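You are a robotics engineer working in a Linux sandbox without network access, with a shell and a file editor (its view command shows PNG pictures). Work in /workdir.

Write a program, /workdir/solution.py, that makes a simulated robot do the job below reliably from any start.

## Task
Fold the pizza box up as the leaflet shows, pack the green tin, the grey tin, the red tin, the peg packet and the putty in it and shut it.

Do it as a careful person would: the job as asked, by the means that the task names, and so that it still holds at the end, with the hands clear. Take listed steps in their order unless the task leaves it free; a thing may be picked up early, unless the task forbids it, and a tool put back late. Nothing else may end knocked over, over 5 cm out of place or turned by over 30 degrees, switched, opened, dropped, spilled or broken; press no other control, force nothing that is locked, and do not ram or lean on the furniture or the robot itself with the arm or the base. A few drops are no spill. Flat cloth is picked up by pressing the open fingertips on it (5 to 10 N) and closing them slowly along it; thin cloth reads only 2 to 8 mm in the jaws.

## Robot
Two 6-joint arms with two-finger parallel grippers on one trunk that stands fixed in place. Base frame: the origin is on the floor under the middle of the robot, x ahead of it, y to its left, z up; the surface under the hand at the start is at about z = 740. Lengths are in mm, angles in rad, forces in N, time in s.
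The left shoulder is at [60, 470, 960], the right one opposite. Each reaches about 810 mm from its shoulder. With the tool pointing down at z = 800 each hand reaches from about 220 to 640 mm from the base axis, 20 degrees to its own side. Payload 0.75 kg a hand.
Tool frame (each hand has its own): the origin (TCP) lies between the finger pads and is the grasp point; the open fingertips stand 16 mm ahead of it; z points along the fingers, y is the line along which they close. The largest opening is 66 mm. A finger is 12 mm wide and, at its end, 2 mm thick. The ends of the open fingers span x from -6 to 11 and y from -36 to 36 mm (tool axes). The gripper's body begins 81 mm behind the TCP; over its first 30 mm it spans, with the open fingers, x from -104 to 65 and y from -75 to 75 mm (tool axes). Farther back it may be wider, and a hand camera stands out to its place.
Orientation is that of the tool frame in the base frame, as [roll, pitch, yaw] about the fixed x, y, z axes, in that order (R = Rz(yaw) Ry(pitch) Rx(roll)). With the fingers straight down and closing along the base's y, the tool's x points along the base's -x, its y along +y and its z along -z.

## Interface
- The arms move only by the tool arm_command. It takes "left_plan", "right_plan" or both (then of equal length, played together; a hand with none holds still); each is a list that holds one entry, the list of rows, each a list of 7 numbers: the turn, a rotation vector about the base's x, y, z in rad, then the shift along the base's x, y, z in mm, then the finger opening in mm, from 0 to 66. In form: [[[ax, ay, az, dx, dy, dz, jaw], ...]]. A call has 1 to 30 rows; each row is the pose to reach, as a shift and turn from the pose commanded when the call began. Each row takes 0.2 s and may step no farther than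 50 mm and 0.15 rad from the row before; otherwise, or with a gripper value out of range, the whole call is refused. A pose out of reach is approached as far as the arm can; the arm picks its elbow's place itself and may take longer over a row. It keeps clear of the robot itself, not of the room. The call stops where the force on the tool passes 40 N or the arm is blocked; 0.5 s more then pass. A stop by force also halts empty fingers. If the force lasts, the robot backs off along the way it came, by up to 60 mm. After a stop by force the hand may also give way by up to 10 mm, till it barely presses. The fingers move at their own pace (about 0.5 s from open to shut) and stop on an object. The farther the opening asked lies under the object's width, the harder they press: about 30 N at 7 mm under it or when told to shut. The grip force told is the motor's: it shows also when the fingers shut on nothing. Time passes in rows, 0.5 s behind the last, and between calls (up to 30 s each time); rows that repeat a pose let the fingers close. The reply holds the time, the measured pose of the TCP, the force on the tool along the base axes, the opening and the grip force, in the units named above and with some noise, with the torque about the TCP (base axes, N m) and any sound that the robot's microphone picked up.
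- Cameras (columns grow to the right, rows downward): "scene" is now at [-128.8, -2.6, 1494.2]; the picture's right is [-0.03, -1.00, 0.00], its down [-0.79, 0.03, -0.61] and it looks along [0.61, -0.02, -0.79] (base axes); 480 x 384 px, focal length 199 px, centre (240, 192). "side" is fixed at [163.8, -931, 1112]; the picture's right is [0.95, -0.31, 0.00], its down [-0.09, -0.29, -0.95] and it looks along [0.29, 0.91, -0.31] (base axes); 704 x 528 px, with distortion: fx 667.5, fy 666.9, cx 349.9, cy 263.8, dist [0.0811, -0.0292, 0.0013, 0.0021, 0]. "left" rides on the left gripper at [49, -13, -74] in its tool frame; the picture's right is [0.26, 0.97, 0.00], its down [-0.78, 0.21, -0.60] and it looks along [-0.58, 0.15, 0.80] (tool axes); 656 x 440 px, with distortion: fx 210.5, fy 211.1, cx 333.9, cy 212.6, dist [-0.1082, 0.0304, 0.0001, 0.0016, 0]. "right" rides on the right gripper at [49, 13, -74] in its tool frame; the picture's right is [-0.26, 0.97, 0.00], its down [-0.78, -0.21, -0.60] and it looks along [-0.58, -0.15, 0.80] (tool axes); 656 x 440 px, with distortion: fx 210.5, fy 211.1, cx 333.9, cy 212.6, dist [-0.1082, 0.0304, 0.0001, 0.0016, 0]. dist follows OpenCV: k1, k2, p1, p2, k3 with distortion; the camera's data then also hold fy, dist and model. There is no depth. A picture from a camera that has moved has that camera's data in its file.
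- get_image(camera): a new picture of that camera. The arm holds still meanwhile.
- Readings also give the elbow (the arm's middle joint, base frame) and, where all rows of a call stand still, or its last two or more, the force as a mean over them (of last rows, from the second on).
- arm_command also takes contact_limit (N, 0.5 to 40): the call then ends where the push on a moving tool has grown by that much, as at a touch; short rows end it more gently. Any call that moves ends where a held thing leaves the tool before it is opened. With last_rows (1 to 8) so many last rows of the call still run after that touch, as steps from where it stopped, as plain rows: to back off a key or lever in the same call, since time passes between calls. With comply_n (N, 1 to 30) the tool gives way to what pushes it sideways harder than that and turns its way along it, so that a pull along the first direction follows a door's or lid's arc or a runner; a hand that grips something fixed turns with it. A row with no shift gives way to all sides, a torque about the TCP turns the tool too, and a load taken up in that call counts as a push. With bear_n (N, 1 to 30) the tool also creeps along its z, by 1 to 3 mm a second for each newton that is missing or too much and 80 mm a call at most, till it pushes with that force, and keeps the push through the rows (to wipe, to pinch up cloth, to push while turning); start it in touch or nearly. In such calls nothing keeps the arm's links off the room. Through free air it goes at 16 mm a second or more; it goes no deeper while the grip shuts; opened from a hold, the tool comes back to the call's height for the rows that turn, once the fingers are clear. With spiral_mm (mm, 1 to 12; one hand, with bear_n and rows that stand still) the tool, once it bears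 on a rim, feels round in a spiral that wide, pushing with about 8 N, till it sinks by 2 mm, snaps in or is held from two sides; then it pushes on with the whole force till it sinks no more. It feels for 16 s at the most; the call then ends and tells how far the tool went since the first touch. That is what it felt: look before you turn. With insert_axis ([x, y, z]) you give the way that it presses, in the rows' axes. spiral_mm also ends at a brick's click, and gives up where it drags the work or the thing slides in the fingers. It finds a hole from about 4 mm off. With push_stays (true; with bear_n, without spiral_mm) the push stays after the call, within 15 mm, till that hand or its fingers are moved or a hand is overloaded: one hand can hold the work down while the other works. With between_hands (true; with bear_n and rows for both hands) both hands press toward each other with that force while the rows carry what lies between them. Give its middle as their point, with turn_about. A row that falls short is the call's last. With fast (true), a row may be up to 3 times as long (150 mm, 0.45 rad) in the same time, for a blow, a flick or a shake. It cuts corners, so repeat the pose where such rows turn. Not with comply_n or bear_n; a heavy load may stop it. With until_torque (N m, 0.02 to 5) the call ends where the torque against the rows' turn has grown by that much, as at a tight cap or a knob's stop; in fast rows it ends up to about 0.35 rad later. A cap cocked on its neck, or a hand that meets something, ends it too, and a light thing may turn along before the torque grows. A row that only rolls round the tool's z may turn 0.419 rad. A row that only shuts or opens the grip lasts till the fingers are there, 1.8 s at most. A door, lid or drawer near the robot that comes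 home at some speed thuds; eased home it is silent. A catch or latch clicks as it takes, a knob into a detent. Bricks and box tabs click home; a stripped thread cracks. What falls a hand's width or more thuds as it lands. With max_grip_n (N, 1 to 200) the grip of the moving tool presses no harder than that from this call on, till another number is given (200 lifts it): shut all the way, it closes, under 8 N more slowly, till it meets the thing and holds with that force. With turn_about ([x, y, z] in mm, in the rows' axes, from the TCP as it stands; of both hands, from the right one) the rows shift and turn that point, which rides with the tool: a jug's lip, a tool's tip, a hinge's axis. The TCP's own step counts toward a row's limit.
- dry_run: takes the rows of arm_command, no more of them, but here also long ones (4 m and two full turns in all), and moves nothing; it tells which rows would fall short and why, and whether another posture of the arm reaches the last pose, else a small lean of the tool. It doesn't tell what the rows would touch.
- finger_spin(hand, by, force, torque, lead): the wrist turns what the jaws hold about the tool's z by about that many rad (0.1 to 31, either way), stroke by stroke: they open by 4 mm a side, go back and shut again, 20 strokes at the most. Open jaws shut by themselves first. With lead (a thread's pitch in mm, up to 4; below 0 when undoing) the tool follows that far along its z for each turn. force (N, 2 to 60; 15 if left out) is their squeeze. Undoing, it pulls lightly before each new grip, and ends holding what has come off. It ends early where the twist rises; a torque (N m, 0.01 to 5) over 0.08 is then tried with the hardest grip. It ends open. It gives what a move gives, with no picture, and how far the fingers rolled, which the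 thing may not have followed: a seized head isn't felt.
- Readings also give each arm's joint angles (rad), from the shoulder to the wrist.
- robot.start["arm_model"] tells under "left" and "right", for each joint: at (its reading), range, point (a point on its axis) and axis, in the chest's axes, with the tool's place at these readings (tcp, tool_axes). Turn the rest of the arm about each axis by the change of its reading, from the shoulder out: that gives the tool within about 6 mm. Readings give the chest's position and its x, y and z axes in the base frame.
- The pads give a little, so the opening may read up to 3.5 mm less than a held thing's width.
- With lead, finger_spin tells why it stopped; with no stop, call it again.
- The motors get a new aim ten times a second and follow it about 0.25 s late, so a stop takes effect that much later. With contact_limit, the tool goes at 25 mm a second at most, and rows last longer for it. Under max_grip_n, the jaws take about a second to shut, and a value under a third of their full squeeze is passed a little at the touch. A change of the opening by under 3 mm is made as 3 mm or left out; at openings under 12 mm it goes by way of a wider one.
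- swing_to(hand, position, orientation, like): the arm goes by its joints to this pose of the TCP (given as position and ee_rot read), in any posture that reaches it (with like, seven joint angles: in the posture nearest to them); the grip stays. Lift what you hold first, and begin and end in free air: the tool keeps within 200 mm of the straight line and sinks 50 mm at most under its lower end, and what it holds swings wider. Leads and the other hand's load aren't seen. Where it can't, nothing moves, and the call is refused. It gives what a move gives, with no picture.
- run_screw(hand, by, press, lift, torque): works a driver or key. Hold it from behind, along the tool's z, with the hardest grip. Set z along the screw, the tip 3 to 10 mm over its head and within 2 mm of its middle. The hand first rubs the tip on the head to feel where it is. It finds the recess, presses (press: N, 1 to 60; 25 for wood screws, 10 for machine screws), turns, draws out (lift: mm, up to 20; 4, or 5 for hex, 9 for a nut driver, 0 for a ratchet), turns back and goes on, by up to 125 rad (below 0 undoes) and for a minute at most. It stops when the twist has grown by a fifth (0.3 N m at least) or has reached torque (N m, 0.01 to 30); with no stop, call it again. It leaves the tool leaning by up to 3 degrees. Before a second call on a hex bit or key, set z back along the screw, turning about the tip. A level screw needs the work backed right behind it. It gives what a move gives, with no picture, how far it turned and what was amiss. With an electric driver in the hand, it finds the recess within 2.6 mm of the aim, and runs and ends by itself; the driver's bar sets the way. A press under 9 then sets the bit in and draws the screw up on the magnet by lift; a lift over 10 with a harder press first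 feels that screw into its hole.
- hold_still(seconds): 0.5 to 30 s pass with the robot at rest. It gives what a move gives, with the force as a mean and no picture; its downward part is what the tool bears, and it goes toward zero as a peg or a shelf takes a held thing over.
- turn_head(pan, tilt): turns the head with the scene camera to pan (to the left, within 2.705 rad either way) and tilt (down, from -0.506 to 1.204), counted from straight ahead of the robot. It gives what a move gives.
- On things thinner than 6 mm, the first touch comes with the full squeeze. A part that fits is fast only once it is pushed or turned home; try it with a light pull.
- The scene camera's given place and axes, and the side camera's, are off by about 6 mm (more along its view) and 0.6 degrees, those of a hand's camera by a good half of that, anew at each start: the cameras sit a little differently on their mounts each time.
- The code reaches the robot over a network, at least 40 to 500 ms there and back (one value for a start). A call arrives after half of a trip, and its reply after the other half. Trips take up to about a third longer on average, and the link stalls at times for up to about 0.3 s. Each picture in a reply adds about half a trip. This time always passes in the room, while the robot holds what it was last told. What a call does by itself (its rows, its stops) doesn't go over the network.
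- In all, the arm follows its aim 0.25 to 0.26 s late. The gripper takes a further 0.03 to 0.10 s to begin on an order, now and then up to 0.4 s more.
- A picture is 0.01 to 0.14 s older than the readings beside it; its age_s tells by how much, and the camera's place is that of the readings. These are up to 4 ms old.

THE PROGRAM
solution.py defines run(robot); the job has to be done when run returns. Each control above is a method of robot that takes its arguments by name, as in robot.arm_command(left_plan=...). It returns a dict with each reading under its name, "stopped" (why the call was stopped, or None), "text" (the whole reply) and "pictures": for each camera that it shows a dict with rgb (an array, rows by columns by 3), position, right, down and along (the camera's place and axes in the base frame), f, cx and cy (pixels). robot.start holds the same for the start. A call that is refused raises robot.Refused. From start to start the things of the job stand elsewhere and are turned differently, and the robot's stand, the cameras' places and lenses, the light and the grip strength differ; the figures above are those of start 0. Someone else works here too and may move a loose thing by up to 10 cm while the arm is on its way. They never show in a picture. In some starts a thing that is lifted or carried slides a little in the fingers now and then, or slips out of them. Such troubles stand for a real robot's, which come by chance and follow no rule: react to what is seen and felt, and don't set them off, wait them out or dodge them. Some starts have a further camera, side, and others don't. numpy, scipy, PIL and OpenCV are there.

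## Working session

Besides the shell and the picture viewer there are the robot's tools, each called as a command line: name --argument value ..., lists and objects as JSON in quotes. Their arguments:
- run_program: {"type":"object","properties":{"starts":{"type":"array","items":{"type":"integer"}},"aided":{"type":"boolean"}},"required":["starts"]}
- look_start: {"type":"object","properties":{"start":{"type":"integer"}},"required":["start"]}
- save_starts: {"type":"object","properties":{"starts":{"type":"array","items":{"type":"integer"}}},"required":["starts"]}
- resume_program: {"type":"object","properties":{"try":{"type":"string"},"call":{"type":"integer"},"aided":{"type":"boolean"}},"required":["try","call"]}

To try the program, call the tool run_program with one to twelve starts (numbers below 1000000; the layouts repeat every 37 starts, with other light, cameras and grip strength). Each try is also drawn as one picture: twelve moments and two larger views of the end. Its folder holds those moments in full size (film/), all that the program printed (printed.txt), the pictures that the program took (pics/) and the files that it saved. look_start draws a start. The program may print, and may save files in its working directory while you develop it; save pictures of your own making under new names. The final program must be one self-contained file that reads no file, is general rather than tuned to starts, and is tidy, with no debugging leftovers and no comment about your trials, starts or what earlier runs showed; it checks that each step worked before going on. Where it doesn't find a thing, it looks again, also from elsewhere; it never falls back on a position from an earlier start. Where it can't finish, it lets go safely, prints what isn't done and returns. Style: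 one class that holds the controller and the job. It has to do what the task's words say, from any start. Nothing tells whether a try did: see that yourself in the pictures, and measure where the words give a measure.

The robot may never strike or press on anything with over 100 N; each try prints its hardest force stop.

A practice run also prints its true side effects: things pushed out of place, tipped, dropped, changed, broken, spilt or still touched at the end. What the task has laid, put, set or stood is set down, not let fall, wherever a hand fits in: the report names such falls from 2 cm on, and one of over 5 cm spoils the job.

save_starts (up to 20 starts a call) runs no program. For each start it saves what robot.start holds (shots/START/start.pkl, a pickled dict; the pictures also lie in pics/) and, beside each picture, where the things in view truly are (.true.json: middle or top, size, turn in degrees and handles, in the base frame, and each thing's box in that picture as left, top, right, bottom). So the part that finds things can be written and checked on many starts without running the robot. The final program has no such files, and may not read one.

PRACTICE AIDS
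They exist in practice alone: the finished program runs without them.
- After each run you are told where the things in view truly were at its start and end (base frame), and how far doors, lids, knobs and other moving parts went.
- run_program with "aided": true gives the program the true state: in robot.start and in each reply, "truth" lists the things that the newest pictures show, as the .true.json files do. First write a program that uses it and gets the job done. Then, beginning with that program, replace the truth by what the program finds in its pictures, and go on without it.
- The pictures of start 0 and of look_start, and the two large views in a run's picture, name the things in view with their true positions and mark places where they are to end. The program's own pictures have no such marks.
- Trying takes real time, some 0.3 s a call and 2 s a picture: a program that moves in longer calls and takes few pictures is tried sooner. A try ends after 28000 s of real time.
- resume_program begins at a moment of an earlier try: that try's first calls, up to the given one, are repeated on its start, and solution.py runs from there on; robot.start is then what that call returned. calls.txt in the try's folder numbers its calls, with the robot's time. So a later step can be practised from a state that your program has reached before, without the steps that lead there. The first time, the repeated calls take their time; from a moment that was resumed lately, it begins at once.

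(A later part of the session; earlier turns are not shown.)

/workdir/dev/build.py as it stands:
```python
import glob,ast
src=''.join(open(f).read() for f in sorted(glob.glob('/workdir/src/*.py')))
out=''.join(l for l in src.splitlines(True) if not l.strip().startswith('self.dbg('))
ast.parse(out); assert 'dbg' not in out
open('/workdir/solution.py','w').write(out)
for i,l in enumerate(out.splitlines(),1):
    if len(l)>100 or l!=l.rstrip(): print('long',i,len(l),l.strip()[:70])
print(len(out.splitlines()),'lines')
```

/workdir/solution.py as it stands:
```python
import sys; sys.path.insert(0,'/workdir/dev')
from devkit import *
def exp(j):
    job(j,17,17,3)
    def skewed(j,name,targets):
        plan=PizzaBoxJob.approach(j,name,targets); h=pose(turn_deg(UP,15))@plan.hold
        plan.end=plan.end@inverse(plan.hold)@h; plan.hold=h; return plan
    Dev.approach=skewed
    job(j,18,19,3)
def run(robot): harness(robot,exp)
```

resume_program --try "082_start108" --call 327 --aided true

```text
start 108: the program ran to its end; ended at 948 s after 46 calls; force stops 0; side effects: none; picture: runs/091_start108/film.png
truly, at the start (base frame, mm): pizza box middle [326.0, 31.0, 741.0], turned 171.0 degrees; green tin middle [575.0, 19.0, 752.0], turned 132.0 degrees; pizza box inside top [325.0, 29.0, 743.0], turned 171.0 degrees; grey tin middle [509.0, 70.0, 752.0], turned 66.0 degrees; red tin middle [541.0, 195.0, 752.0], turned 49.0 degrees; peg packet middle [712.0, 243.0, 749.0], turned -71.0 degrees; putty middle [508.0, -216.0, 750.0], turned -170.0 degrees; pizza box inner wall middle [354.0, 211.0, 741.0], turned to -0.0 degrees (shut 90.0, open 0.0); pizza box wall top middle [349.0, 182.0, 741.0], turned to -0.0 degrees (shut 90.0, open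 0.0); pizza box front wall middle [344.0, 153.0, 741.0], turned to -0.0 degrees (shut 90.0, open 0.0); pizza box back wall middle [307.0, -91.0, 741.0], turned to -0.0 degrees (shut 90.0, open 0.0); pizza box left back ear middle [423.0, -108.0, 741.0], turned to 0.0 degrees (shut 90.0, open 0.0); pizza box left front ear middle [461.0, 134.0, 741.0], turned to -0.0 degrees (shut 90.0, open 0.0); pizza box lid middle [289.0, -207.0, 741.0], turned to 0.0 degrees (shut 90.0, open 0.0); pizza box right front ear middle [228.0, 170.0, 741.0], turned to -0.0 degrees (shut 90.0, open 0.0); pizza box left lid wing middle [395.0, -227.0, 741.0], turned to 0.0 degrees (shut 90.0, open 0.0)
truly, at the end (base frame, mm): pizza box middle [346.0, -10.0, 741.0], turned -180.0 degrees; green tin middle [398.0, 20.0, 755.0], turned -168.0 degrees; grey tin middle [289.0, 7.0, 755.0], turned -27.0 degrees; red tin middle [345.0, 9.0, 755.0], turned 49.0 degrees; peg packet middle [378.0, -50.0, 752.0], turned -48.0 degrees; putty middle [301.0, -52.0, 753.0], turned -105.0 degrees; pizza box wall top middle [345.0, 84.0, 795.0], turned to 87.7 degrees (shut 90.0, open 0.0); pizza box front wall middle [345.0, 87.0, 768.0], turned to 89.5 degrees (shut 90.0, open 0.0); pizza box lid flap middle [345.0, 75.0, 771.0], turned to 86.9 degrees (shut 90.0, open 0.0); pizza box inner wall middle [345.0, 80.0, 769.0], turned to 91.5 degrees (shut 90.0, open 0.0); pizza box lid middle [346.0, -17.0, 794.0], turned to 92.9 degrees (shut 90.0, open 0.0); pizza box left lid wing middle [433.0, -13.0, 773.0], turned to 89.5 degrees (shut 90.0, open 0.0); pizza box left side middle [437.0, -9.0, 768.0], turned to 89.6 degrees (shut 90.0, open 0.0); pizza box right lid wing middle [259.0, -14.0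, 773.0], turned to 89.2 degrees (shut 90.0, open 0.0); pizza box right side middle [254.0, -11.0, 768.0], turned to 89.6 degrees (shut 90.0, open 0.0); pizza box left back ear middle [409.0, -103.0, 768.0], turned to 89.5 degrees (shut 90.0, open 0.0)
truly, parts that move: pizza box inner wall turns from 90 (shut) to 0 (open) degrees: -0 at the start, -0 to 91.6 on the way, 91.5 at the end; pizza box wall top turns from 90 (shut) to 0 (open) degrees: -0 at the start, -0 to 87.7 on the way, 87.7 at the end; pizza box front wall turns from 90 (shut) to 0 (open) degrees: -0 at the start, -0 to 89.5 on the way, 89.5 at the end; pizza box back wall turns from 90 (shut) to 0 (open) degrees: -0 at the start, -0 to 90.5 on the way, 87.6 at the end; pizza box left back ear turns from 90 (shut) to 0 (open) degrees: 0 at the start, 0 to 90 on the way, 89.5 at the end; pizza box left front ear turns from 90 (shut) to 0 (open) degrees: -0 at the start, -0 to 89.6 on the way, 89.6 at the end; pizza box lid turns from 90 (shut) to 0 (open) degrees: 0 at the start, 0 to 92.9 on the way, 92.9 at the end; pizza box right front ear turns from 90 (shut) to 0 (open) degrees: -0 at the start, -0 to 89.6 on the way, 89.6 at the end
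```

```bash
cd /workdir && ./o | cut -c1-170 | grep -v "tuck\| in L\|away\|home"
```

```text
== /workdir/runs/091_start108
== STEP 17 packing the peg packet
[327] plan peg packet [714.8 244.5   1.9] left lean 36 w 36.0 to [382.4 -53.3   2.1] cost 174 |
[329] glance [713.9 243.3   1.9] 1.00 err [ 2.5 -3.6 -0.8] z 749 tilt 0 |
[331] took L [371.8 248.7  10.4] e[ 0.4 -2.4 -0.1] g36 f[-2  0  3] |
[334] set L [ 37.2 -44.5  11.5] e[-2.9 -0.4 -0.8] g36 f[-4  6  3] | back=26
[337] glance [380.7 -54.    2.3] 0.99 err [ 2.9 -1.4  0.5] z 752 tilt 0 |
CHECKPOINT 17 call 338 t 861.8 real 23
FINISHED
== STEP 18 packing the putty
[338] plan putty [ 573.7 -239.    -1.3] right lean 10 w 34.0 to [304.4 -53.5   1. ] cost 70 |
[340] glance [ 573.7 -237.3   -1.3] 0.92 err [ 0.  -0.7  1.2] z 750 tilt 0 | lid=3.2
[342] took R [ 224.4 -225.2    6.1] e[-2.5 -0.7 -1.4] g33 f[0 0 4] |
[344] set R [-43.4 -40.1  13.9] e[-1.4 -0.1  4.6] g33 f[0 0 9] |
[347] glance [301.7 -54.9   1.3] 0.33 err [  3.6   0.5 -15.1] z 753 tilt 0 |
CHECKPOINT 18 call 348 t 884.9 real 44
== STEP 19 shutting the lid
[351] fit 0.91 [346.1 -13.3   0.1] err [ 0.5 -1.6 -0.2] top=90(88) front=95(90) flap=78(70) lid=6(3) NW=93(90) NFE=94(90)
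[356] up L [-1.4 92.8 38.9] e[-1.4  1.2 -3.1] g22 f[0 0 9] R [ -2.5 -76.   69.3] e[-2.5  1.  -0.7] g66 f[-3 -5  4] | FBE=90 NBE=90 back=91 box=345 -13 741 y0 t0 lid=55
[358] down R [ -2.5 -71.3  60.9] e[-2.5  0.1  0.5] g66 f[-4 -4  4] | lid=65
[369] free R [ -1.8 -67.2 130.3] e[-1.8 -0.1  0.3] g66 f[ 0 -1 -3] | back=88 box=346 -10 741 y0 t0 flap=87 lid=93
[372] fit 0.97 [346.8  -9.3   0.6] err [ 0.2 -1.5  0.4] top=90(88) front=93(90) lid=91(93) NW=93(89)
CHECKPOINT 19 call 373 t 948.2 real 121
FINISHED
real 121
```

```bash
cd /workdir && python3 dev/build.py && cp solution.py tmp/solution_v4.py && awk 'length>100' solution.py; wc -l solution.py; grep -c dbg solution.py
```

```text
1745 lines
1745 solution.py
0
```

run_program --starts '[145,70,51,114,159,64,49,39,186,61,118,127]'

```text
start 145: the program ran to its end; ended at 873 s after 351 calls; force stops 0; side effects: none; picture: runs/092_start145/film.png
truly, at the start (base frame, mm): pizza box middle [326.0, 31.0, 741.0], turned 171.0 degrees; green tin middle [575.0, 19.0, 752.0], turned 132.0 degrees; pizza box inside top [325.0, 29.0, 743.0], turned 171.0 degrees; grey tin middle [509.0, 70.0, 752.0], turned 66.0 degrees; red tin middle [541.0, 195.0, 752.0], turned 49.0 degrees; peg packet middle [713.0, 243.0, 749.0], turned -71.0 degrees; putty middle [507.0, -216.0, 750.0], turned -170.0 degrees; pizza box inner wall middle [354.0, 211.0, 741.0], turned to -0.0 degrees (shut 90.0, open 0.0); pizza box wall top middle [349.0, 182.0, 741.0], turned to -0.0 degrees (shut 90.0, open 0.0); pizza box front wall middle [345.0, 153.0, 741.0], turned to -0.0 degrees (shut 90.0, open 0.0); pizza box left front ear middle [461.0, 134.0, 741.0], turned to -0.0 degrees (shut 90.0, open 0.0);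 pizza box right front ear middle [228.0, 170.0, 741.0], turned to -0.0 degrees (shut 90.0, open 0.0); pizza box back wall middle [307.0, -91.0, 741.0], turned to -0.0 degrees (shut 90.0, open 0.0); pizza box right back ear middle [190.0, -72.0, 741.0], turned to 0.0 degrees (shut 90.0, open 0.0); pizza box right side middle [209.0, 49.0, 741.0], turned to 0.0 degrees (shut 90.0, open 0.0); pizza box left side middle [442.0, 13.0, 741.0], turned to 0.0 degrees (shut 90.0, open 0.0)
truly, at the end (base frame, mm): pizza box middle [352.0, -8.0, 741.0], turned -179.0 degrees; green tin middle [405.0, 23.0, 755.0], turned -172.0 degrees; pizza box inside top [352.0, -10.0, 743.0], turned -179.0 degrees; grey tin middle [344.0, 34.0, 755.0], turned 156.0 degrees; red tin middle [294.0, 9.0, 755.0], turned 50.0 degrees; peg packet middle [385.0, -45.0, 752.0], turned -44.0 degrees; putty middle [312.0, -49.0, 753.0], turned 91.0 degrees; pizza box wall top middle [350.0, 86.0, 795.0], turned to 87.5 degrees (shut 90.0, open 0.0); pizza box left front ear middle [413.0, 87.0, 768.0], turned to 89.6 degrees (shut 90.0, open 0.0); pizza box front wall middle [350.0, 89.0, 768.0], turned to 89.5 degrees (shut 90.0, open 0.0); pizza box lid flap middle [350.0, 77.0, 770.0], turned to 86.7 degrees (shut 90.0, open 0.0); pizza box inner wall middle [350.0, 82.0, 769.0], turned to 91.7 degrees (shut 90.0, open 0.0); pizza box right front ear middle [288.0, 84.0, 768.0], turned to 89.6 degrees (shut 90.0, open 0.0); pizza box lid middle [352.0, -15.0, 793.0], turned to 93.0 degrees (shut 90.0, open 0.0); pizza box left lid wing middle [440.0, -10.0, 772.0], turned to 88.5 degrees (shut 90.0, open 0.0); pizza box left side middle [444.0, -6.0, 768.0], turned to 89.6 degrees (shut 90.0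, open 0.0)
truly, parts that move: pizza box inner wall turns from 90 (shut) to 0 (open) degrees: -0 at the start, -0 to 109.9 on the way, 91.7 at the end; pizza box wall top turns from 90 (shut) to 0 (open) degrees: -0 at the start, -0 to 96.8 on the way, 87.5 at the end; pizza box front wall turns from 90 (shut) to 0 (open) degrees: -0 at the start, -0 to 90.5 on the way, 89.5 at the end; pizza box left front ear turns from 90 (shut) to 0 (open) degrees: -0 at the start, -20.6 to 149.5 on the way, 89.6 at the end; pizza box right front ear turns from 90 (shut) to 0 (open) degrees: -0 at the start, -26.8 to 150.1 on the way, 89.6 at the end; pizza box back wall turns from 90 (shut) to 0 (open) degrees: -0 at the start, -1.3 to 90.5 on the way, 87.7 at the end; pizza box right back ear turns from 90 (shut) to 0 (open) degrees: 0 at the start, -26.8 to 149.2 on the way, 89.5 at the end; pizza box right side turns from 90 (shut) to 0 (open) degrees: 0 at the start, 0 to 145.9 on the way, 90.3 at the end
The box is folded, packed and shut.

start 70: the program ran to its end; ended at 863 s after 354 calls; force stops 0; side effects: none; picture: runs/092_start70/film.png
truly, at the start (base frame, mm): pizza box middle [393.0, -44.0, 741.0], turned 161.0 degrees; green tin middle [619.0, 253.0, 752.0], turned 144.0 degrees; pizza box inside top [392.0, -45.0, 743.0], turned 161.0 degrees; grey tin middle [655.0, 112.0, 752.0], turned 69.0 degrees; red tin middle [572.0, 129.0, 752.0], turned -108.0 degrees; peg packet middle [587.0, -34.0, 749.0], turned -23.0 degrees; putty middle [594.0, -262.0, 750.0], turned -108.0 degrees; model hull middle [435.0, 680.0, 776.0], turned -90.0 degrees; pizza box back wall middle [352.0, -160.0, 741.0], turned to -0.0 degrees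 (shut 90.0, open 0.0); pizza box right back ear middle [241.0, -120.0, 741.0], turned to 0.0 degrees (shut 90.0, open 0.0); pizza box right side middle [282.0, -5.0, 741.0], turned to 0.0 degrees (shut 90.0, open 0.0); pizza box lid middle [313.0, -271.0, 741.0], turned to 0.0 degrees (shut 90.0, open 0.0); pizza box left back ear middle [464.0, -199.0, 741.0], turned to 0.0 degrees (shut 90.0, open 0.0); pizza box right lid wing middle [210.0, -239.0, 741.0], turned to 0.0 degrees (shut 90.0, open 0.0); pizza box left side middle [504.0, -83.0, 741.0], turned to 0.0 degrees (shut 90.0, open 0.0); mast tower middle [557.0, 730.0, 771.0], turned -90.0 degrees
truly, at the end (base frame, mm): pizza box middle [344.0, -13.0, 741.0], turned 180.0 degrees; green tin middle [342.0, 29.0, 755.0], turned -126.0 degrees; pizza box inside top [344.0, -15.0, 743.0], turned 180.0 degrees; grey tin middle [295.0, 5.0, 755.0], turned -22.0 degrees; red tin middle [398.0, 5.0, 755.0], turned -108.0 degrees; peg packet middle [380.0, -56.0, 752.0], turned -89.0 degrees; putty middle [307.0, -55.0, 753.0], turned 90.0 degrees; pizza box wall top middle [344.0, 80.0, 795.0], turned to 87.3 degrees (shut 90.0, open 0.0); pizza box left front ear middle [406.0, 80.0, 768.0], turned to 89.6 degrees (shut 90.0, open 0.0); pizza box front wall middle [344.0, 83.0, 768.0], turned to 89.5 degrees (shut 90.0, open 0.0); pizza box lid flap middle [344.0, 72.0, 772.0], turned to 87.1 degrees (shut 90.0, open 0.0); pizza box inner wall middle [344.0, 76.0, 769.0], turned to 91.9 degrees (shut 90.0, open 0.0); pizza box right front ear middle [282.0, 80.0, 768.0], turned to 89.6 degrees (shut 90.0, open 0.0); pizza box lid middle [344.0, -20.0, 794.0], turned to 92.6 degrees (shut 90.0, open 0.0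); pizza box left lid wing middle [431.0, -17.0, 773.0], turned to 89.0 degrees (shut 90.0, open 0.0); pizza box left side middle [435.0, -14.0, 768.0], turned to 89.6 degrees (shut 90.0, open 0.0)
truly, parts that move: pizza box back wall turns from 90 (shut) to 0 (open) degrees: -0 at the start, -1 to 90.5 on the way, 87.6 at the end; pizza box right back ear turns from 90 (shut) to 0 (open) degrees: 0 at the start, -23.9 to 149.7 on the way, 89.5 at the end; pizza box right side turns from 90 (shut) to 0 (open) degrees: 0 at the start, 0 to 144.9 on the way, 90.1 at the end; pizza box lid turns from 90 (shut) to 0 (open) degrees: 0 at the start, -6.7 to 92.6 on the way, 92.6 at the end; pizza box left back ear turns from 90 (shut) to 0 (open) degrees: 0 at the start, -25.4 to 150 on the way, 89.5 at the end; pizza box right lid wing turns from 90 (shut) to 0 (open) degrees: 0 at the start, 0 to 152.7 on the way, 90 at the end; pizza box left side turns from 90 (shut) to 0 (open) degrees: 0 at the start, 0 to 145.4 on the way, 89.6 at the end; pizza box front wall turns from 90 (shut) to 0 (open) degrees: -0 at the start, -0 to 90.5 on the way, 89.5 at the end
The box is folded, packed and shut.

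start 51: the program ran to its end; ended at 1183 s after 412 calls; force stops 0; side effects: none; picture: runs/092_start51/film.png
truly, at the start (base frame, mm): pizza box middle [378.0, 170.0, 741.0], turned 163.0 degrees; green tin middle [574.0, 114.0, 752.0], turned 24.0 degrees; pizza box inside top [378.0, 169.0, 743.0], turned 163.0 degrees; grey tin middle [693.0, 249.0, 752.0], turned 9.0 degrees; red tin middle [511.0, -119.0, 752.0], turned 59.0 degrees; peg packet middle [537.0, -22.0, 749.0], turned 119.0 degrees; putty middle [579.0, -140.0, 750.0], turned -73.0 degrees; pizza box right side middle [266.0, 206.0, 741.0], turned to 0.0 degrees (shut 90.0, open 0.0); pizza box front wall middle [415.0, 288.0, 741.0], turned to -0.0 degrees (shut 90.0, open 0.0); pizza box lid middle [306.0, -60.0, 741.0], turned to 0.0 degrees (shut 90.0, open 0.0); pizza box right front ear middle [302.0, 322.0, 741.0], turned to -0.0 degrees (shut 90.0, open 0.0); pizza box left lid wing middle [408.0, -96.0, 741.0], turned to 0.0 degrees (shut 90.0, open 0.0); pizza box wall top middle [424.0, 316.0, 741.0], turned to 0.0 degrees (shut 90.0, open 0.0); pizza box lid flap middle [272.0, -168.0, 741.0], turned to 0.0 degrees (shut 90.0, open 0.0); pizza box inner wall middle [433.0, 344.0, 741.0], turned to 0.0 degrees (shut 90.0, open 0.0); pizza box left side middle [491.0, 135.0, 741.0], turned to 0.0 degrees (shut 90.0, open 0.0)
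truly, at the end (base frame, mm): pizza box middle [348.0, -8.0, 741.0], turned -179.0 degrees; green tin middle [347.0, 34.0, 755.0], turned 116.0 degrees; pizza box inside top [348.0, -10.0, 743.0], turned -179.0 degrees; grey tin middle [294.0, 11.0, 755.0], turned -111.0 degrees; red tin middle [401.0, 11.0, 755.0], turned 34.0 degrees; peg packet middle [383.0, -44.0, 752.0], turned 91.0 degrees; putty middle [312.0, -53.0, 753.0], turned 91.0 degrees; pizza box wall top middle [347.0, 86.0, 795.0], turned to 87.4 degrees (shut 90.0, open 0.0); pizza box left front ear middle [409.0, 86.0, 768.0], turned to 89.6 degrees (shut 90.0, open 0.0); pizza box front wall middle [347.0, 89.0, 768.0], turned to 89.5 degrees (shut 90.0, open 0.0); pizza box lid flap middle [347.0, 77.0, 770.0], turned to 86.8 degrees (shut 90.0, open 0.0); pizza box inner wall middle [347.0, 82.0, 769.0], turned to 91.8 degrees (shut 90.0, open 0.0); pizza box right front ear middle [285.0, 85.0, 768.0], turned to 89.6 degrees (shut 90.0, open 0.0); pizza box lid middle [348.0, -15.0, 793.0], turned to 93.0 degrees (shut 90.0, open 0.0); pizza box left lid wing middle [436.0, -11.0, 772.0], turned to 88.9 degrees (shut 90.0, open 0.0); pizza box left side middle [440.0, -7.0, 768.0], turned to 89.6 degrees (shut 90.0, open 0.0)
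truly, parts that move: pizza box right side turns from 90 (shut) to 0 (open) degrees: 0 at the start, 0 to 145.1 on the way, 89.7 at the end; pizza box front wall turns from 90 (shut) to 0 (open) degrees: -0 at the start, -0 to 90.5 on the way, 89.5 at the end; pizza box lid turns from 90 (shut) to 0 (open) degrees: 0 at the start, -6.2 to 93 on the way, 93 at the end; pizza box right front ear turns from 90 (shut) to 0 (open) degrees: -0 at the start, -24.7 to 150.3 on the way, 89.6 at the end; pizza box left lid wing turns from 90 (shut) to 0 (open) degrees: 0 at the start, 0 to 152.7 on the way, 88.9 at the end; pizza box wall top turns from 90 (shut) to 0 (open) degrees: 0 at the start, 0 to 97.2 on the way, 87.4 at the end; pizza box lid flap turns from 90 (shut) to 0 (open) degrees: 0 at the start, -21.6 to 122.5 on the way, 86.8 at the end; pizza box inner wall turns from 90 (shut) to 0 (open) degrees: 0 at the start, 0 to 110.7 on the way, 91.8 at the end
Trouble with the near side: the fingertip slid off the near side
Trouble with the near side: the fingertip slid off the near side
The box is folded, packed and shut.

start 114: the program ran to its end; ended at 928 s after 361 calls; force stops 0; side effects: none; picture: runs/092_start114/film.png
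truly, at the start (base frame, mm): pizza box middle [341.0, 61.0, 741.0], turned 157.0 degrees; green tin middle [546.0, 64.0, 752.0], turned 76.0 degrees; pizza box inside top [340.0, 59.0, 743.0], turned 157.0 degrees; grey tin middle [630.0, 233.0, 752.0], turned -35.0 degrees; red tin middle [460.0, 296.0, 752.0], turned 56.0 degrees; peg packet middle [526.0, -8.0, 749.0], turned -145.0 degrees; putty middle [527.0, -202.0, 750.0], turned 128.0 degrees; pizza box back wall middle [293.0, -53.0, 741.0], turned to -0.0 degrees (shut 90.0, open 0.0); pizza box left back ear middle [402.0, -98.0, 741.0], turned to 0.0 degrees (shut 90.0, open 0.0); pizza box lid middle [248.0, -162.0, 741.0], turned to 0.0 degrees (shut 90.0, open 0.0); pizza box left lid wing middle [346.0, -207.0, 741.0], turned to 0.0 degrees (shut 90.0, open 0.0); pizza box left side middle [450.0, 15.0, 741.0], turned to 0.0 degrees (shut 90.0, open 0.0); pizza box right back ear middle [185.0, -7.0, 741.0], turned to 0.0 degrees (shut 90.0, open 0.0); pizza box right lid wing middle [147.0, -123.0, 741.0], turned to 0.0 degrees (shut 90.0, open 0.0); pizza box wall top middle [400.0, 202.0, 741.0], turned to -0.0 degrees (shut 90.0, open 0.0); pizza box inner wall middle [411.0, 229.0, 741.0], turned to -0.0 degrees (shut 90.0, open 0.0)
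truly, at the end (base frame, mm): pizza box middle [341.0, -8.0, 741.0], turned -180.0 degrees; green tin middle [340.0, 34.0, 755.0], turned -135.0 degrees; pizza box inside top [341.0, -9.0, 743.0], turned -180.0 degrees; grey tin middle [393.0, 8.0, 755.0], turned -6.0 degrees; red tin middle [292.0, 11.0, 755.0], turned 57.0 degrees; peg packet middle [377.0, -48.0, 752.0], turned 90.0 degrees; putty middle [306.0, -51.0, 753.0], turned -91.0 degrees; pizza box wall top middle [341.0, 86.0, 795.0], turned to 87.2 degrees (shut 90.0, open 0.0); pizza box left front ear middle [403.0, 86.0, 768.0], turned to 89.6 degrees (shut 90.0, open 0.0); pizza box front wall middle [341.0, 89.0, 768.0], turned to 89.5 degrees (shut 90.0, open 0.0); pizza box inner wall middle [341.0, 82.0, 769.0], turned to 92.0 degrees (shut 90.0, open 0.0); pizza box lid flap middle [341.0, 78.0, 770.0], turned to 86.6 degrees (shut 90.0, open 0.0); pizza box right front ear middle [278.0, 86.0, 768.0], turned to 89.6 degrees (shut 90.0, open 0.0); pizza box lid middle [341.0, -15.0, 793.0], turned to 93.2 degrees (shut 90.0, open 0.0); pizza box left lid wing middle [428.0, -11.0, 772.0], turned to 89.4 degrees (shut 90.0, open 0.0); pizza box left side middle [432.0, -8.0, 768.0], turned to 89.7 degrees (shut 90.0, open 0.0)
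truly, parts that move: pizza box back wall turns from 90 (shut) to 0 (open) degrees: -0 at the start, -0.5 to 90.5 on the way, 87.7 at the end; pizza box left back ear turns from 90 (shut) to 0 (open) degrees: 0 at the start, -26.6 to 149.2 on the way, 89.5 at the end; pizza box lid turns from 90 (shut) to 0 (open) degrees: 0 at the start, -3.6 to 93.2 on the way, 93.2 at the end; pizza box left lid wing turns from 90 (shut) to 0 (open) degrees: 0 at the start, 0 to 152.9 on the way, 89.4 at the end; pizza box left side turns from 90 (shut) to 0 (open) degrees: 0 at the start, 0 to 145.8 on the way, 89.7 at the end; pizza box right back ear turns from 90 (shut) to 0 (open) degrees: 0 at the start, -25.6 to 149.2 on the way, 89.5 at the end; pizza box right lid wing turns from 90 (shut) to 0 (open) degrees: 0 at the start, 0 to 150.1 on the way, 89.4 at the end; pizza box wall top turns from 90 (shut) to 0 (open) degrees: -0 at the start, -0 to 97 on the way, 87.2 at the end
The box is folded, packed and shut.

start 159: the program ran to its end; ended at 1013 s after 400 calls; force stops 0; side effects: none; picture: runs/092_start159/film.png
truly, at the start (base frame, mm): pizza box middle [328.0, 127.0, 741.0], turned 165.0 degrees; green tin middle [499.0, 35.0, 752.0], turned 11.0 degrees; pizza box inside top [327.0, 126.0, 743.0], turned 165.0 degrees; grey tin middle [699.0, 255.0, 752.0], turned -141.0 degrees; red tin middle [552.0, 82.0, 752.0], turned -176.0 degrees; peg packet middle [603.0, 234.0, 749.0], turned 98.0 degrees; putty middle [473.0, -82.0, 750.0], turned 82.0 degrees; pizza box left lid wing middle [368.0, -137.0, 741.0], turned to 0.0 degrees (shut 90.0, open 0.0); pizza box lid middle [265.0, -106.0, 741.0], turned to 0.0 degrees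 (shut 90.0, open 0.0); pizza box left back ear middle [410.0, -22.0, 741.0], turned to 0.0 degrees (shut 90.0, open 0.0); pizza box back wall middle [296.0, 8.0, 741.0], turned to -0.0 degrees (shut 90.0, open 0.0); pizza box inner wall middle [375.0, 304.0, 741.0], turned to -0.0 degrees (shut 90.0, open 0.0); pizza box wall top middle [368.0, 275.0, 741.0], turned to -0.0 degrees (shut 90.0, open 0.0); small gun middle [395.0, 446.0, 747.0], turned -90.0 degrees; small gun middle [445.0, 446.0, 747.0], turned -90.0 degrees; small gun middle [345.0, 446.0, 747.0], turned -90.0 degrees
truly, at the end (base frame, mm): pizza box middle [346.0, -8.0, 741.0], turned -179.0 degrees; green tin middle [344.0, 35.0, 755.0], turned 47.0 degrees; pizza box inside top [346.0, -10.0, 743.0], turned -179.0 degrees; grey tin middle [300.0, 8.0, 755.0], turned -80.0 degrees; red tin middle [398.0, 21.0, 755.0], turned -116.0 degrees; peg packet middle [376.0, -49.0, 752.0], turned 90.0 degrees; putty middle [311.0, -54.0, 753.0], turned -90.0 degrees; pizza box wall top middle [344.0, 85.0, 795.0], turned to 88.0 degrees (shut 90.0, open 0.0); pizza box left front ear middle [407.0, 86.0, 768.0], turned to 89.6 degrees (shut 90.0, open 0.0); pizza box front wall middle [344.0, 88.0, 768.0], turned to 89.5 degrees (shut 90.0, open 0.0); pizza box inner wall middle [344.0, 81.0, 769.0], turned to 91.2 degrees (shut 90.0, open 0.0); pizza box lid flap middle [344.0, 77.0, 767.0], turned to 87.3 degrees (shut 90.0, open 0.0); pizza box right front ear middle [282.0, 84.0, 768.0], turned to 89.6 degrees (shut 90.0, open 0.0); pizza box lid middle [346.0, -14.0, 792.0], turned to 92.8 degrees (shut 90.0, open 0.0); pizza box left lid wing middle [433.0, -10.0, 771.0], turned to 89.2 degrees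 (shut 90.0, open 0.0); pizza box left side middle [437.0, -7.0, 768.0], turned to 89.6 degrees (shut 90.0, open 0.0)
truly, parts that move: pizza box left lid wing turns from 90 (shut) to 0 (open) degrees: 0 at the start, 0 to 151.8 on the way, 89.2 at the end; pizza box lid turns from 90 (shut) to 0 (open) degrees: 0 at the start, -3.5 to 93.7 on the way, 92.8 at the end; pizza box left back ear turns from 90 (shut) to 0 (open) degrees: 0 at the start, -26.9 to 149.6 on the way, 89.6 at the end; pizza box back wall turns from 90 (shut) to 0 (open) degrees: -0 at the start, -0.8 to 90.5 on the way, 89 at the end; pizza box inner wall turns from 90 (shut) to 0 (open) degrees: -0 at the start, -0 to 110.5 on the way, 91.2 at the end; pizza box wall top turns from 90 (shut) to 0 (open) degrees: -0 at the start, -0 to 96.9 on the way, 88 at the end; pizza box front wall turns from 90 (shut) to 0 (open) degrees: -0 at the start, -0 to 90.5 on the way, 89.5 at the end; pizza box right front ear turns from 90 (shut) to 0 (open) degrees: -0 at the start, -24.4 to 149.7 on the way, 89.6 at the end
The box is folded, packed and shut.

start 64: the program ran to its end; ended at 926 s after 379 calls; force stops 0; side effects: none; picture: runs/092_start64/film.png
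truly, at the start (base frame, mm): pizza box middle [370.0, -52.0, 741.0], turned 156.0 degrees; green tin middle [564.0, 120.0, 752.0], turned 4.0 degrees; pizza box inside top [369.0, -54.0, 743.0], turned 156.0 degrees; grey tin middle [637.0, 106.0, 752.0], turned 8.0 degrees; red tin middle [546.0, 226.0, 752.0], turned -144.0 degrees; peg packet middle [616.0, -70.0, 749.0], turned -50.0 degrees; putty middle [582.0, -195.0, 750.0], turned 157.0 degrees; pizza box back wall middle [319.0, -165.0, 741.0], turned to -0.0 degrees (shut 90.0, open 0.0); pizza box right back ear middle [212.0, -116.0, 741.0], turned to 0.0 degrees (shut 90.0, open 0.0); pizza box right front ear middle [312.0, 108.0, 741.0], turned to -0.0 degrees (shut 90.0, open 0.0); pizza box right side middle [262.0, -4.0, 741.0], turned to 0.0 degrees (shut 90.0, open 0.0); pizza box left back ear middle [427.0, -213.0, 741.0], turned to 0.0 degrees (shut 90.0, open 0.0); pizza box left side middle [478.0, -101.0, 741.0], turned to 0.0 degrees (shut 90.0, open 0.0); pizza box lid middle [271.0, -273.0, 741.0], turned to 0.0 degrees (shut 90.0, open 0.0); pizza box right lid wing middle [171.0, -232.0, 741.0], turned to 0.0 degrees (shut 90.0, open 0.0); pizza box front wall middle [420.0, 60.0, 741.0], turned to -0.0 degrees (shut 90.0, open 0.0)
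truly, at the end (base frame, mm): pizza box middle [344.0, -10.0, 741.0], turned -180.0 degrees; green tin middle [341.0, 33.0, 755.0], turned 94.0 degrees; pizza box inside top [344.0, -12.0, 743.0], turned -180.0 degrees; grey tin middle [396.0, 8.0, 755.0], turned 38.0 degrees; red tin middle [288.0, 8.0, 755.0], turned -137.0 degrees; peg packet middle [378.0, -50.0, 752.0], turned -89.0 degrees; putty middle [307.0, -58.0, 753.0], turned -89.0 degrees; pizza box wall top middle [343.0, 83.0, 795.0], turned to 87.8 degrees (shut 90.0, open 0.0); pizza box left front ear middle [406.0, 83.0, 768.0], turned to 89.6 degrees (shut 90.0, open 0.0); pizza box lid flap middle [343.0, 75.0, 772.0], turned to 87.2 degrees (shut 90.0, open 0.0); pizza box front wall middle [343.0, 86.0, 768.0], turned to 89.5 degrees (shut 90.0, open 0.0); pizza box inner wall middle [343.0, 79.0, 769.0], turned to 91.4 degrees (shut 90.0, open 0.0); pizza box right front ear middle [281.0, 83.0, 768.0], turned to 89.6 degrees (shut 90.0, open 0.0); pizza box lid middle [344.0, -18.0, 794.0], turned to 92.5 degrees (shut 90.0, open 0.0); pizza box left lid wing middle [431.0, -14.0, 773.0], turned to 89.3 degrees (shut 90.0, open 0.0); pizza box left side middle [435.0, -10.0, 768.0], turned to 89.6 degrees (shut 90.0, open 0.0)
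truly, parts that move: pizza box back wall turns from 90 (shut) to 0 (open) degrees: -0 at the start, -0.6 to 90.5 on the way, 87.6 at the end; pizza box right back ear turns from 90 (shut) to 0 (open) degrees: 0 at the start, -24.9 to 149.8 on the way, 89.5 at the end; pizza box right front ear turns from 90 (shut) to 0 (open) degrees: -0 at the start, -24.9 to 150.1 on the way, 89.6 at the end; pizza box right side turns from 90 (shut) to 0 (open) degrees: 0 at the start, 0 to 145.2 on the way, 89.2 at the end; pizza box left back ear turns from 90 (shut) to 0 (open) degrees: 0 at the start, -27.4 to 149.4 on the way, 89.5 at the end; pizza box left side turns from 90 (shut) to 0 (open) degrees: 0 at the start, 0 to 146.2 on the way, 89.6 at the end; pizza box lid turns from 90 (shut) to 0 (open) degrees: 0 at the start, -6.3 to 92.5 on the way, 92.5 at the end; pizza box right lid wing turns from 90 (shut) to 0 (open) degrees: 0 at the start, -0.3 to 149.8 on the way, 89.2 at the end
The box is folded, packed and shut.

start 49: the program ran to its end; ended at 1042 s after 432 calls; force stops 0; side effects: none; picture: runs/092_start49/film.png
truly, at the start (base frame, mm): pizza box middle [299.0, -45.0, 741.0], turned 148.0 degrees; green tin middle [675.0, 161.0, 752.0], turned 135.0 degrees; pizza box inside top [298.0, -47.0, 743.0], turned 148.0 degrees; grey tin middle [534.0, 82.0, 752.0], turned 89.0 degrees; red tin middle [569.0, 171.0, 752.0], turned 141.0 degrees; peg packet middle [525.0, -112.0, 749.0], turned -51.0 degrees; putty middle [499.0, -227.0, 750.0], turned -77.0 degrees; pizza box left back ear middle [335.0, -212.0, 741.0], turned to 0.0 degrees (shut 90.0, open 0.0); pizza box right front ear middle [263.0, 121.0, 741.0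], turned to -0.0 degrees (shut 90.0, open 0.0); pizza box inner wall middle [395.0, 110.0, 741.0], turned to -0.0 degrees (shut 90.0, open 0.0); pizza box wall top middle [380.0, 85.0, 741.0], turned to -0.0 degrees (shut 90.0, open 0.0); pizza box back wall middle [234.0, -150.0, 741.0], turned to -0.0 degrees (shut 90.0, open 0.0); pizza box front wall middle [364.0, 60.0, 741.0], turned to -0.0 degrees (shut 90.0, open 0.0); pizza box left side middle [399.0, -108.0, 741.0], turned to -0.0 degrees (shut 90.0, open 0.0); pizza box left lid wing middle [262.0, -310.0, 741.0], turned to 0.0 degrees (shut 90.0, open 0.0); pizza box lid middle [172.0, -250.0, 741.0], turned to 0.0 degrees (shut 90.0, open 0.0)
truly, at the end (base frame, mm): pizza box middle [344.0, -8.0, 741.0], turned -180.0 degrees; green tin middle [396.0, 22.0, 755.0], turned -165.0 degrees; pizza box inside top [344.0, -10.0, 743.0], turned -180.0 degrees; grey tin middle [335.0, 34.0, 755.0], turned 28.0 degrees; red tin middle [291.0, 10.0, 755.0], turned -40.0 degrees; peg packet middle [377.0, -45.0, 752.0], turned -89.0 degrees; putty middle [308.0, -52.0, 753.0], turned 91.0 degrees; pizza box wall top middle [344.0, 86.0, 795.0], turned to 87.0 degrees (shut 90.0, open 0.0); pizza box left front ear middle [406.0, 86.0, 768.0], turned to 89.6 degrees (shut 90.0, open 0.0); pizza box front wall middle [344.0, 89.0, 768.0], turned to 89.5 degrees (shut 90.0, open 0.0); pizza box inner wall middle [344.0, 82.0, 769.0], turned to 92.2 degrees (shut 90.0, open 0.0); pizza box lid flap middle [344.0, 77.0, 769.0], turned to 86.3 degrees (shut 90.0, open 0.0); pizza box right front ear middle [282.0, 86.0, 768.0], turned to 89.6 degrees (shut 90.0, open 0.0); pizza box lid middle [344.0, -15.0,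 793.0], turned to 93.5 degrees (shut 90.0, open 0.0); pizza box left lid wing middle [431.0, -12.0, 772.0], turned to 89.1 degrees (shut 90.0, open 0.0); pizza box left side middle [436.0, -8.0, 768.0], turned to 89.6 degrees (shut 90.0, open 0.0)
truly, parts that move: pizza box left back ear turns from 90 (shut) to 0 (open) degrees: 0 at the start, -21.5 to 147.9 on the way, 89.5 at the end; pizza box right front ear turns from 90 (shut) to 0 (open) degrees: -0 at the start, -27.5 to 150.2 on the way, 89.6 at the end; pizza box inner wall turns from 90 (shut) to 0 (open) degrees: -0 at the start, -1.6 to 111.1 on the way, 92.2 at the end; pizza box wall top turns from 90 (shut) to 0 (open) degrees: -0 at the start, -0 to 96.9 on the way, 87 at the end; pizza box back wall turns from 90 (shut) to 0 (open) degrees: -0 at the start, -1.9 to 90.5 on the way, 87.7 at the end; pizza box front wall turns from 90 (shut) to 0 (open) degrees: -0 at the start, -0 to 90.5 on the way, 89.5 at the end; pizza box left side turns from 90 (shut) to 0 (open) degrees: -0 at the start, -0 to 144 on the way, 89.6 at the end; pizza box left lid wing turns from 90 (shut) to 0 (open) degrees: 0 at the start, -0.4 to 152.3 on the way, 89.1 at the end
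Trouble with the near side: the fingertip slid off the near side
Trouble with the near side: the fingertip slid off the near side
Trouble with the front wall: the inner wall isn't between the fingers
The box is folded, packed and shut.

start 39: the program ran to its end; ended at 845 s after 343 calls; force stops 0; side effects: none; picture: runs/092_start39/film.png
truly, at the start (base frame, mm): pizza box middle [361.0, -26.0, 741.0], turned -178.0 degrees; green tin middle [562.0, 15.0, 752.0], turned 104.0 degrees; pizza box inside top [361.0, -28.0, 743.0], turned -178.0 degrees; grey tin middle [579.0, 99.0, 752.0], turned 154.0 degrees; red tin middle [635.0, 72.0, 752.0], turned 96.0 degrees; peg packet middle [601.0, -87.0, 749.0], turned 168.0 degrees; putty middle [592.0, -184.0, 750.0], turned 64.0 degrees; pizza box back wall middle [366.0, -149.0, 741.0], turned to -0.0 degrees (shut 90.0, open 0.0); model hull middle [435.0, 680.0, 776.0], turned -90.0 degrees; pizza box lid middle [371.0, -267.0, 741.0], turned to 0.0 degrees (shut 90.0, open 0.0); pizza box left back ear middle [484.0, -144.0, 741.0], turned to 0.0 degrees (shut 90.0, open 0.0); pizza box left lid wing middle [479.0, -266.0, 741.0], turned to 0.0 degrees (shut 90.0, open 0.0); pizza box right back ear middle [248.0, -153.0, 741.0], turned to 0.0 degrees (shut 90.0, open 0.0); pizza box right lid wing middle [263.0, -275.0, 741.0], turned to 0.0 degrees (shut 90.0, open 0.0); pizza box left side middle [479.0, -21.0, 741.0], turned to 0.0 degrees (shut 90.0, open 0.0); pizza box right side middle [243.0, -31.0, 741.0], turned to 0.0 degrees (shut 90.0, open 0.0)
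truly, at the end (base frame, mm): pizza box middle [343.0, -10.0, 741.0], turned -180.0 degrees; green tin middle [341.0, 36.0, 755.0], turned 165.0 degrees; pizza box inside top [343.0, -12.0, 743.0], turned -180.0 degrees; grey tin middle [397.0, 19.0, 755.0], turned -175.0 degrees; red tin middle [289.0, 9.0, 755.0], turned 69.0 degrees; peg packet middle [378.0, -49.0, 752.0], turned 150.0 degrees; putty middle [308.0, -52.0, 753.0], turned -30.0 degrees; pizza box wall top middle [343.0, 83.0, 795.0], turned to 87.6 degrees (shut 90.0, open 0.0); pizza box left front ear middle [405.0, 83.0, 768.0], turned to 89.6 degrees (shut 90.0, open 0.0); pizza box front wall middle [343.0, 87.0, 768.0], turned to 89.5 degrees (shut 90.0, open 0.0); pizza box lid flap middle [343.0, 75.0, 771.0], turned to 86.9 degrees (shut 90.0, open 0.0); pizza box inner wall middle [343.0, 80.0, 769.0], turned to 91.7 degrees (shut 90.0, open 0.0); pizza box right front ear middle [281.0, 83.0, 768.0], turned to 89.6 degrees (shut 90.0, open 0.0); pizza box lid middle [343.0, -17.0, 794.0], turned to 92.9 degrees (shut 90.0, open 0.0); pizza box left lid wing middle [431.0, -14.0, 773.0], turned to 88.3 degrees (shut 90.0, open 0.0); pizza box left side middle [435.0, -10.0, 768.0], turned to 89.6 degrees (shut 90.0, open 0.0)
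truly, parts that move: pizza box back wall turns from 90 (shut) to 0 (open) degrees: -0 at the start, -0.5 to 90.5 on the way, 87.6 at the end; pizza box lid turns from 90 (shut) to 0 (open) degrees: 0 at the start, -7.9 to 92.9 on the way, 92.9 at the end; pizza box left back ear turns from 90 (shut) to 0 (open) degrees: 0 at the start, -25.6 to 150 on the way, 89.5 at the end; pizza box left lid wing turns from 90 (shut) to 0 (open) degrees: 0 at the start, 0 to 148.9 on the way, 88.3 at the end; pizza box right back ear turns from 90 (shut) to 0 (open) degrees: 0 at the start, -24.3 to 149.6 on the way, 89.5 at the end; pizza box right lid wing turns from 90 (shut) to 0 (open) degrees: 0 at the start, 0 to 150.2 on the way, 89.4 at the end; pizza box left side turns from 90 (shut) to 0 (open) degrees: 0 at the start, 0 to 145.5 on the way, 89.6 at the end; pizza box right side turns from 90 (shut) to 0 (open) degrees: 0 at the start, 0 to 145 on the way, 89.5 at the end
Trouble with the near side: the fingertip slid off the near side
The box is folded, packed and shut.

start 186: the program ran to its end; ended at 888 s after 374 calls; force stops 0; side effects: none; picture: runs/092_start186/film.png
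truly, at the start (base frame, mm): pizza box middle [308.0, 9.0, 741.0], turned 180.0 degrees; green tin middle [674.0, 145.0, 752.0], turned -70.0 degrees; pizza box inside top [308.0, 7.0, 743.0], turned 180.0 degrees; grey tin middle [573.0, 90.0, 752.0], turned 92.0 degrees; red tin middle [562.0, -20.0, 752.0], turned -136.0 degrees; peg packet middle [550.0, -162.0, 749.0], turned 4.0 degrees; putty middle [532.0, -234.0, 750.0], turned -14.0 degrees; pizza box front wall middle [308.0, 132.0, 741.0], turned to -0.0 degrees (shut 90.0, open 0.0); pizza box wall top middle [308.0, 162.0, 741.0], turned to -0.0 degrees (shut 90.0, open 0.0); pizza box inner wall middle [308.0, 192.0, 741.0], turned to -0.0 degrees (shut 90.0, open 0.0); pizza box left front ear middle [426.0, 132.0, 741.0], turned to -0.0 degrees (shut 90.0, open 0.0); pizza box right front ear middle [190.0, 132.0, 741.0], turned to -0.0 degrees (shut 90.0, open 0.0); pizza box back wall middle [308.0, -114.0, 741.0], turned to -0.0 degrees (shut 90.0, open 0.0); pizza box lid middle [308.0, -232.0, 741.0], turned to 0.0 degrees (shut 90.0, open 0.0); pizza box left side middle [426.0, 9.0, 741.0], turned to 0.0 degrees (shut 90.0, open 0.0); pizza box left back ear middle [426.0, -113.0, 741.0], turned to 0.0 degrees (shut 90.0, open 0.0)
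truly, at the end (base frame, mm): pizza box middle [346.0, -9.0, 741.0], turned -179.0 degrees; green tin middle [399.0, 21.0, 755.0], turned -9.0 degrees; pizza box inside top [346.0, -10.0, 743.0], turned -179.0 degrees; grey tin middle [345.0, 33.0, 755.0], turned 153.0 degrees; red tin middle [290.0, 9.0, 755.0], turned -165.0 degrees; peg packet middle [382.0, -52.0, 752.0], turned 91.0 degrees; putty middle [312.0, -52.0, 753.0], turned 90.0 degrees; pizza box wall top middle [345.0, 85.0, 795.0], turned to 88.6 degrees (shut 90.0, open 0.0); pizza box left front ear middle [407.0, 85.0, 768.0], turned to 89.6 degrees (shut 90.0, open 0.0); pizza box front wall middle [345.0, 88.0, 768.0], turned to 89.5 degrees (shut 90.0, open 0.0); pizza box inner wall middle [345.0, 81.0, 769.0], turned to 90.6 degrees (shut 90.0, open 0.0); pizza box lid flap middle [345.0, 76.0, 769.0], turned to 86.4 degrees (shut 90.0, open 0.0); pizza box right front ear middle [282.0, 84.0, 768.0], turned to 89.6 degrees (shut 90.0, open 0.0); pizza box lid middle [346.0, -16.0, 793.0], turned to 93.4 degrees (shut 90.0, open 0.0); pizza box left lid wing middle [433.0, -12.0, 772.0], turned to 89.4 degrees (shut 90.0, open 0.0); pizza box left side middle [438.0, -8.0, 768.0], turned to 89.6 degrees (shut 90.0, open 0.0)
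truly, parts that move: pizza box front wall turns from 90 (shut) to 0 (open) degrees: -0 at the start, -0 to 90.6 on the way, 89.5 at the end; pizza box wall top turns from 90 (shut) to 0 (open) degrees: -0 at the start, -0 to 97.3 on the way, 88.6 at the end; pizza box inner wall turns from 90 (shut) to 0 (open) degrees: -0 at the start, -0 to 111 on the way, 90.6 at the end; pizza box left front ear turns from 90 (shut) to 0 (open) degrees: -0 at the start, -22.5 to 151.2 on the way, 89.6 at the end; pizza box right front ear turns from 90 (shut) to 0 (open) degrees: -0 at the start, -23.9 to 150 on the way, 89.6 at the end; pizza box back wall turns from 90 (shut) to 0 (open) degrees: -0 at the start, -0.7 to 90.5 on the way, 87.7 at the end; pizza box lid turns from 90 (shut) to 0 (open) degrees: 0 at the start, -7.4 to 94 on the way, 93.4 at the end; pizza box left side turns from 90 (shut) to 0 (open) degrees: 0 at the start, 0 to 144.4 on the way, 89.6 at the end
Trouble with laying the blank out: the putty slipped from the fingers
The box is folded, packed and shut.

start 61: the program ran to its end; ended at 960 s after 356 calls; force stops 0; side effects: none; picture: runs/092_start61/film.png
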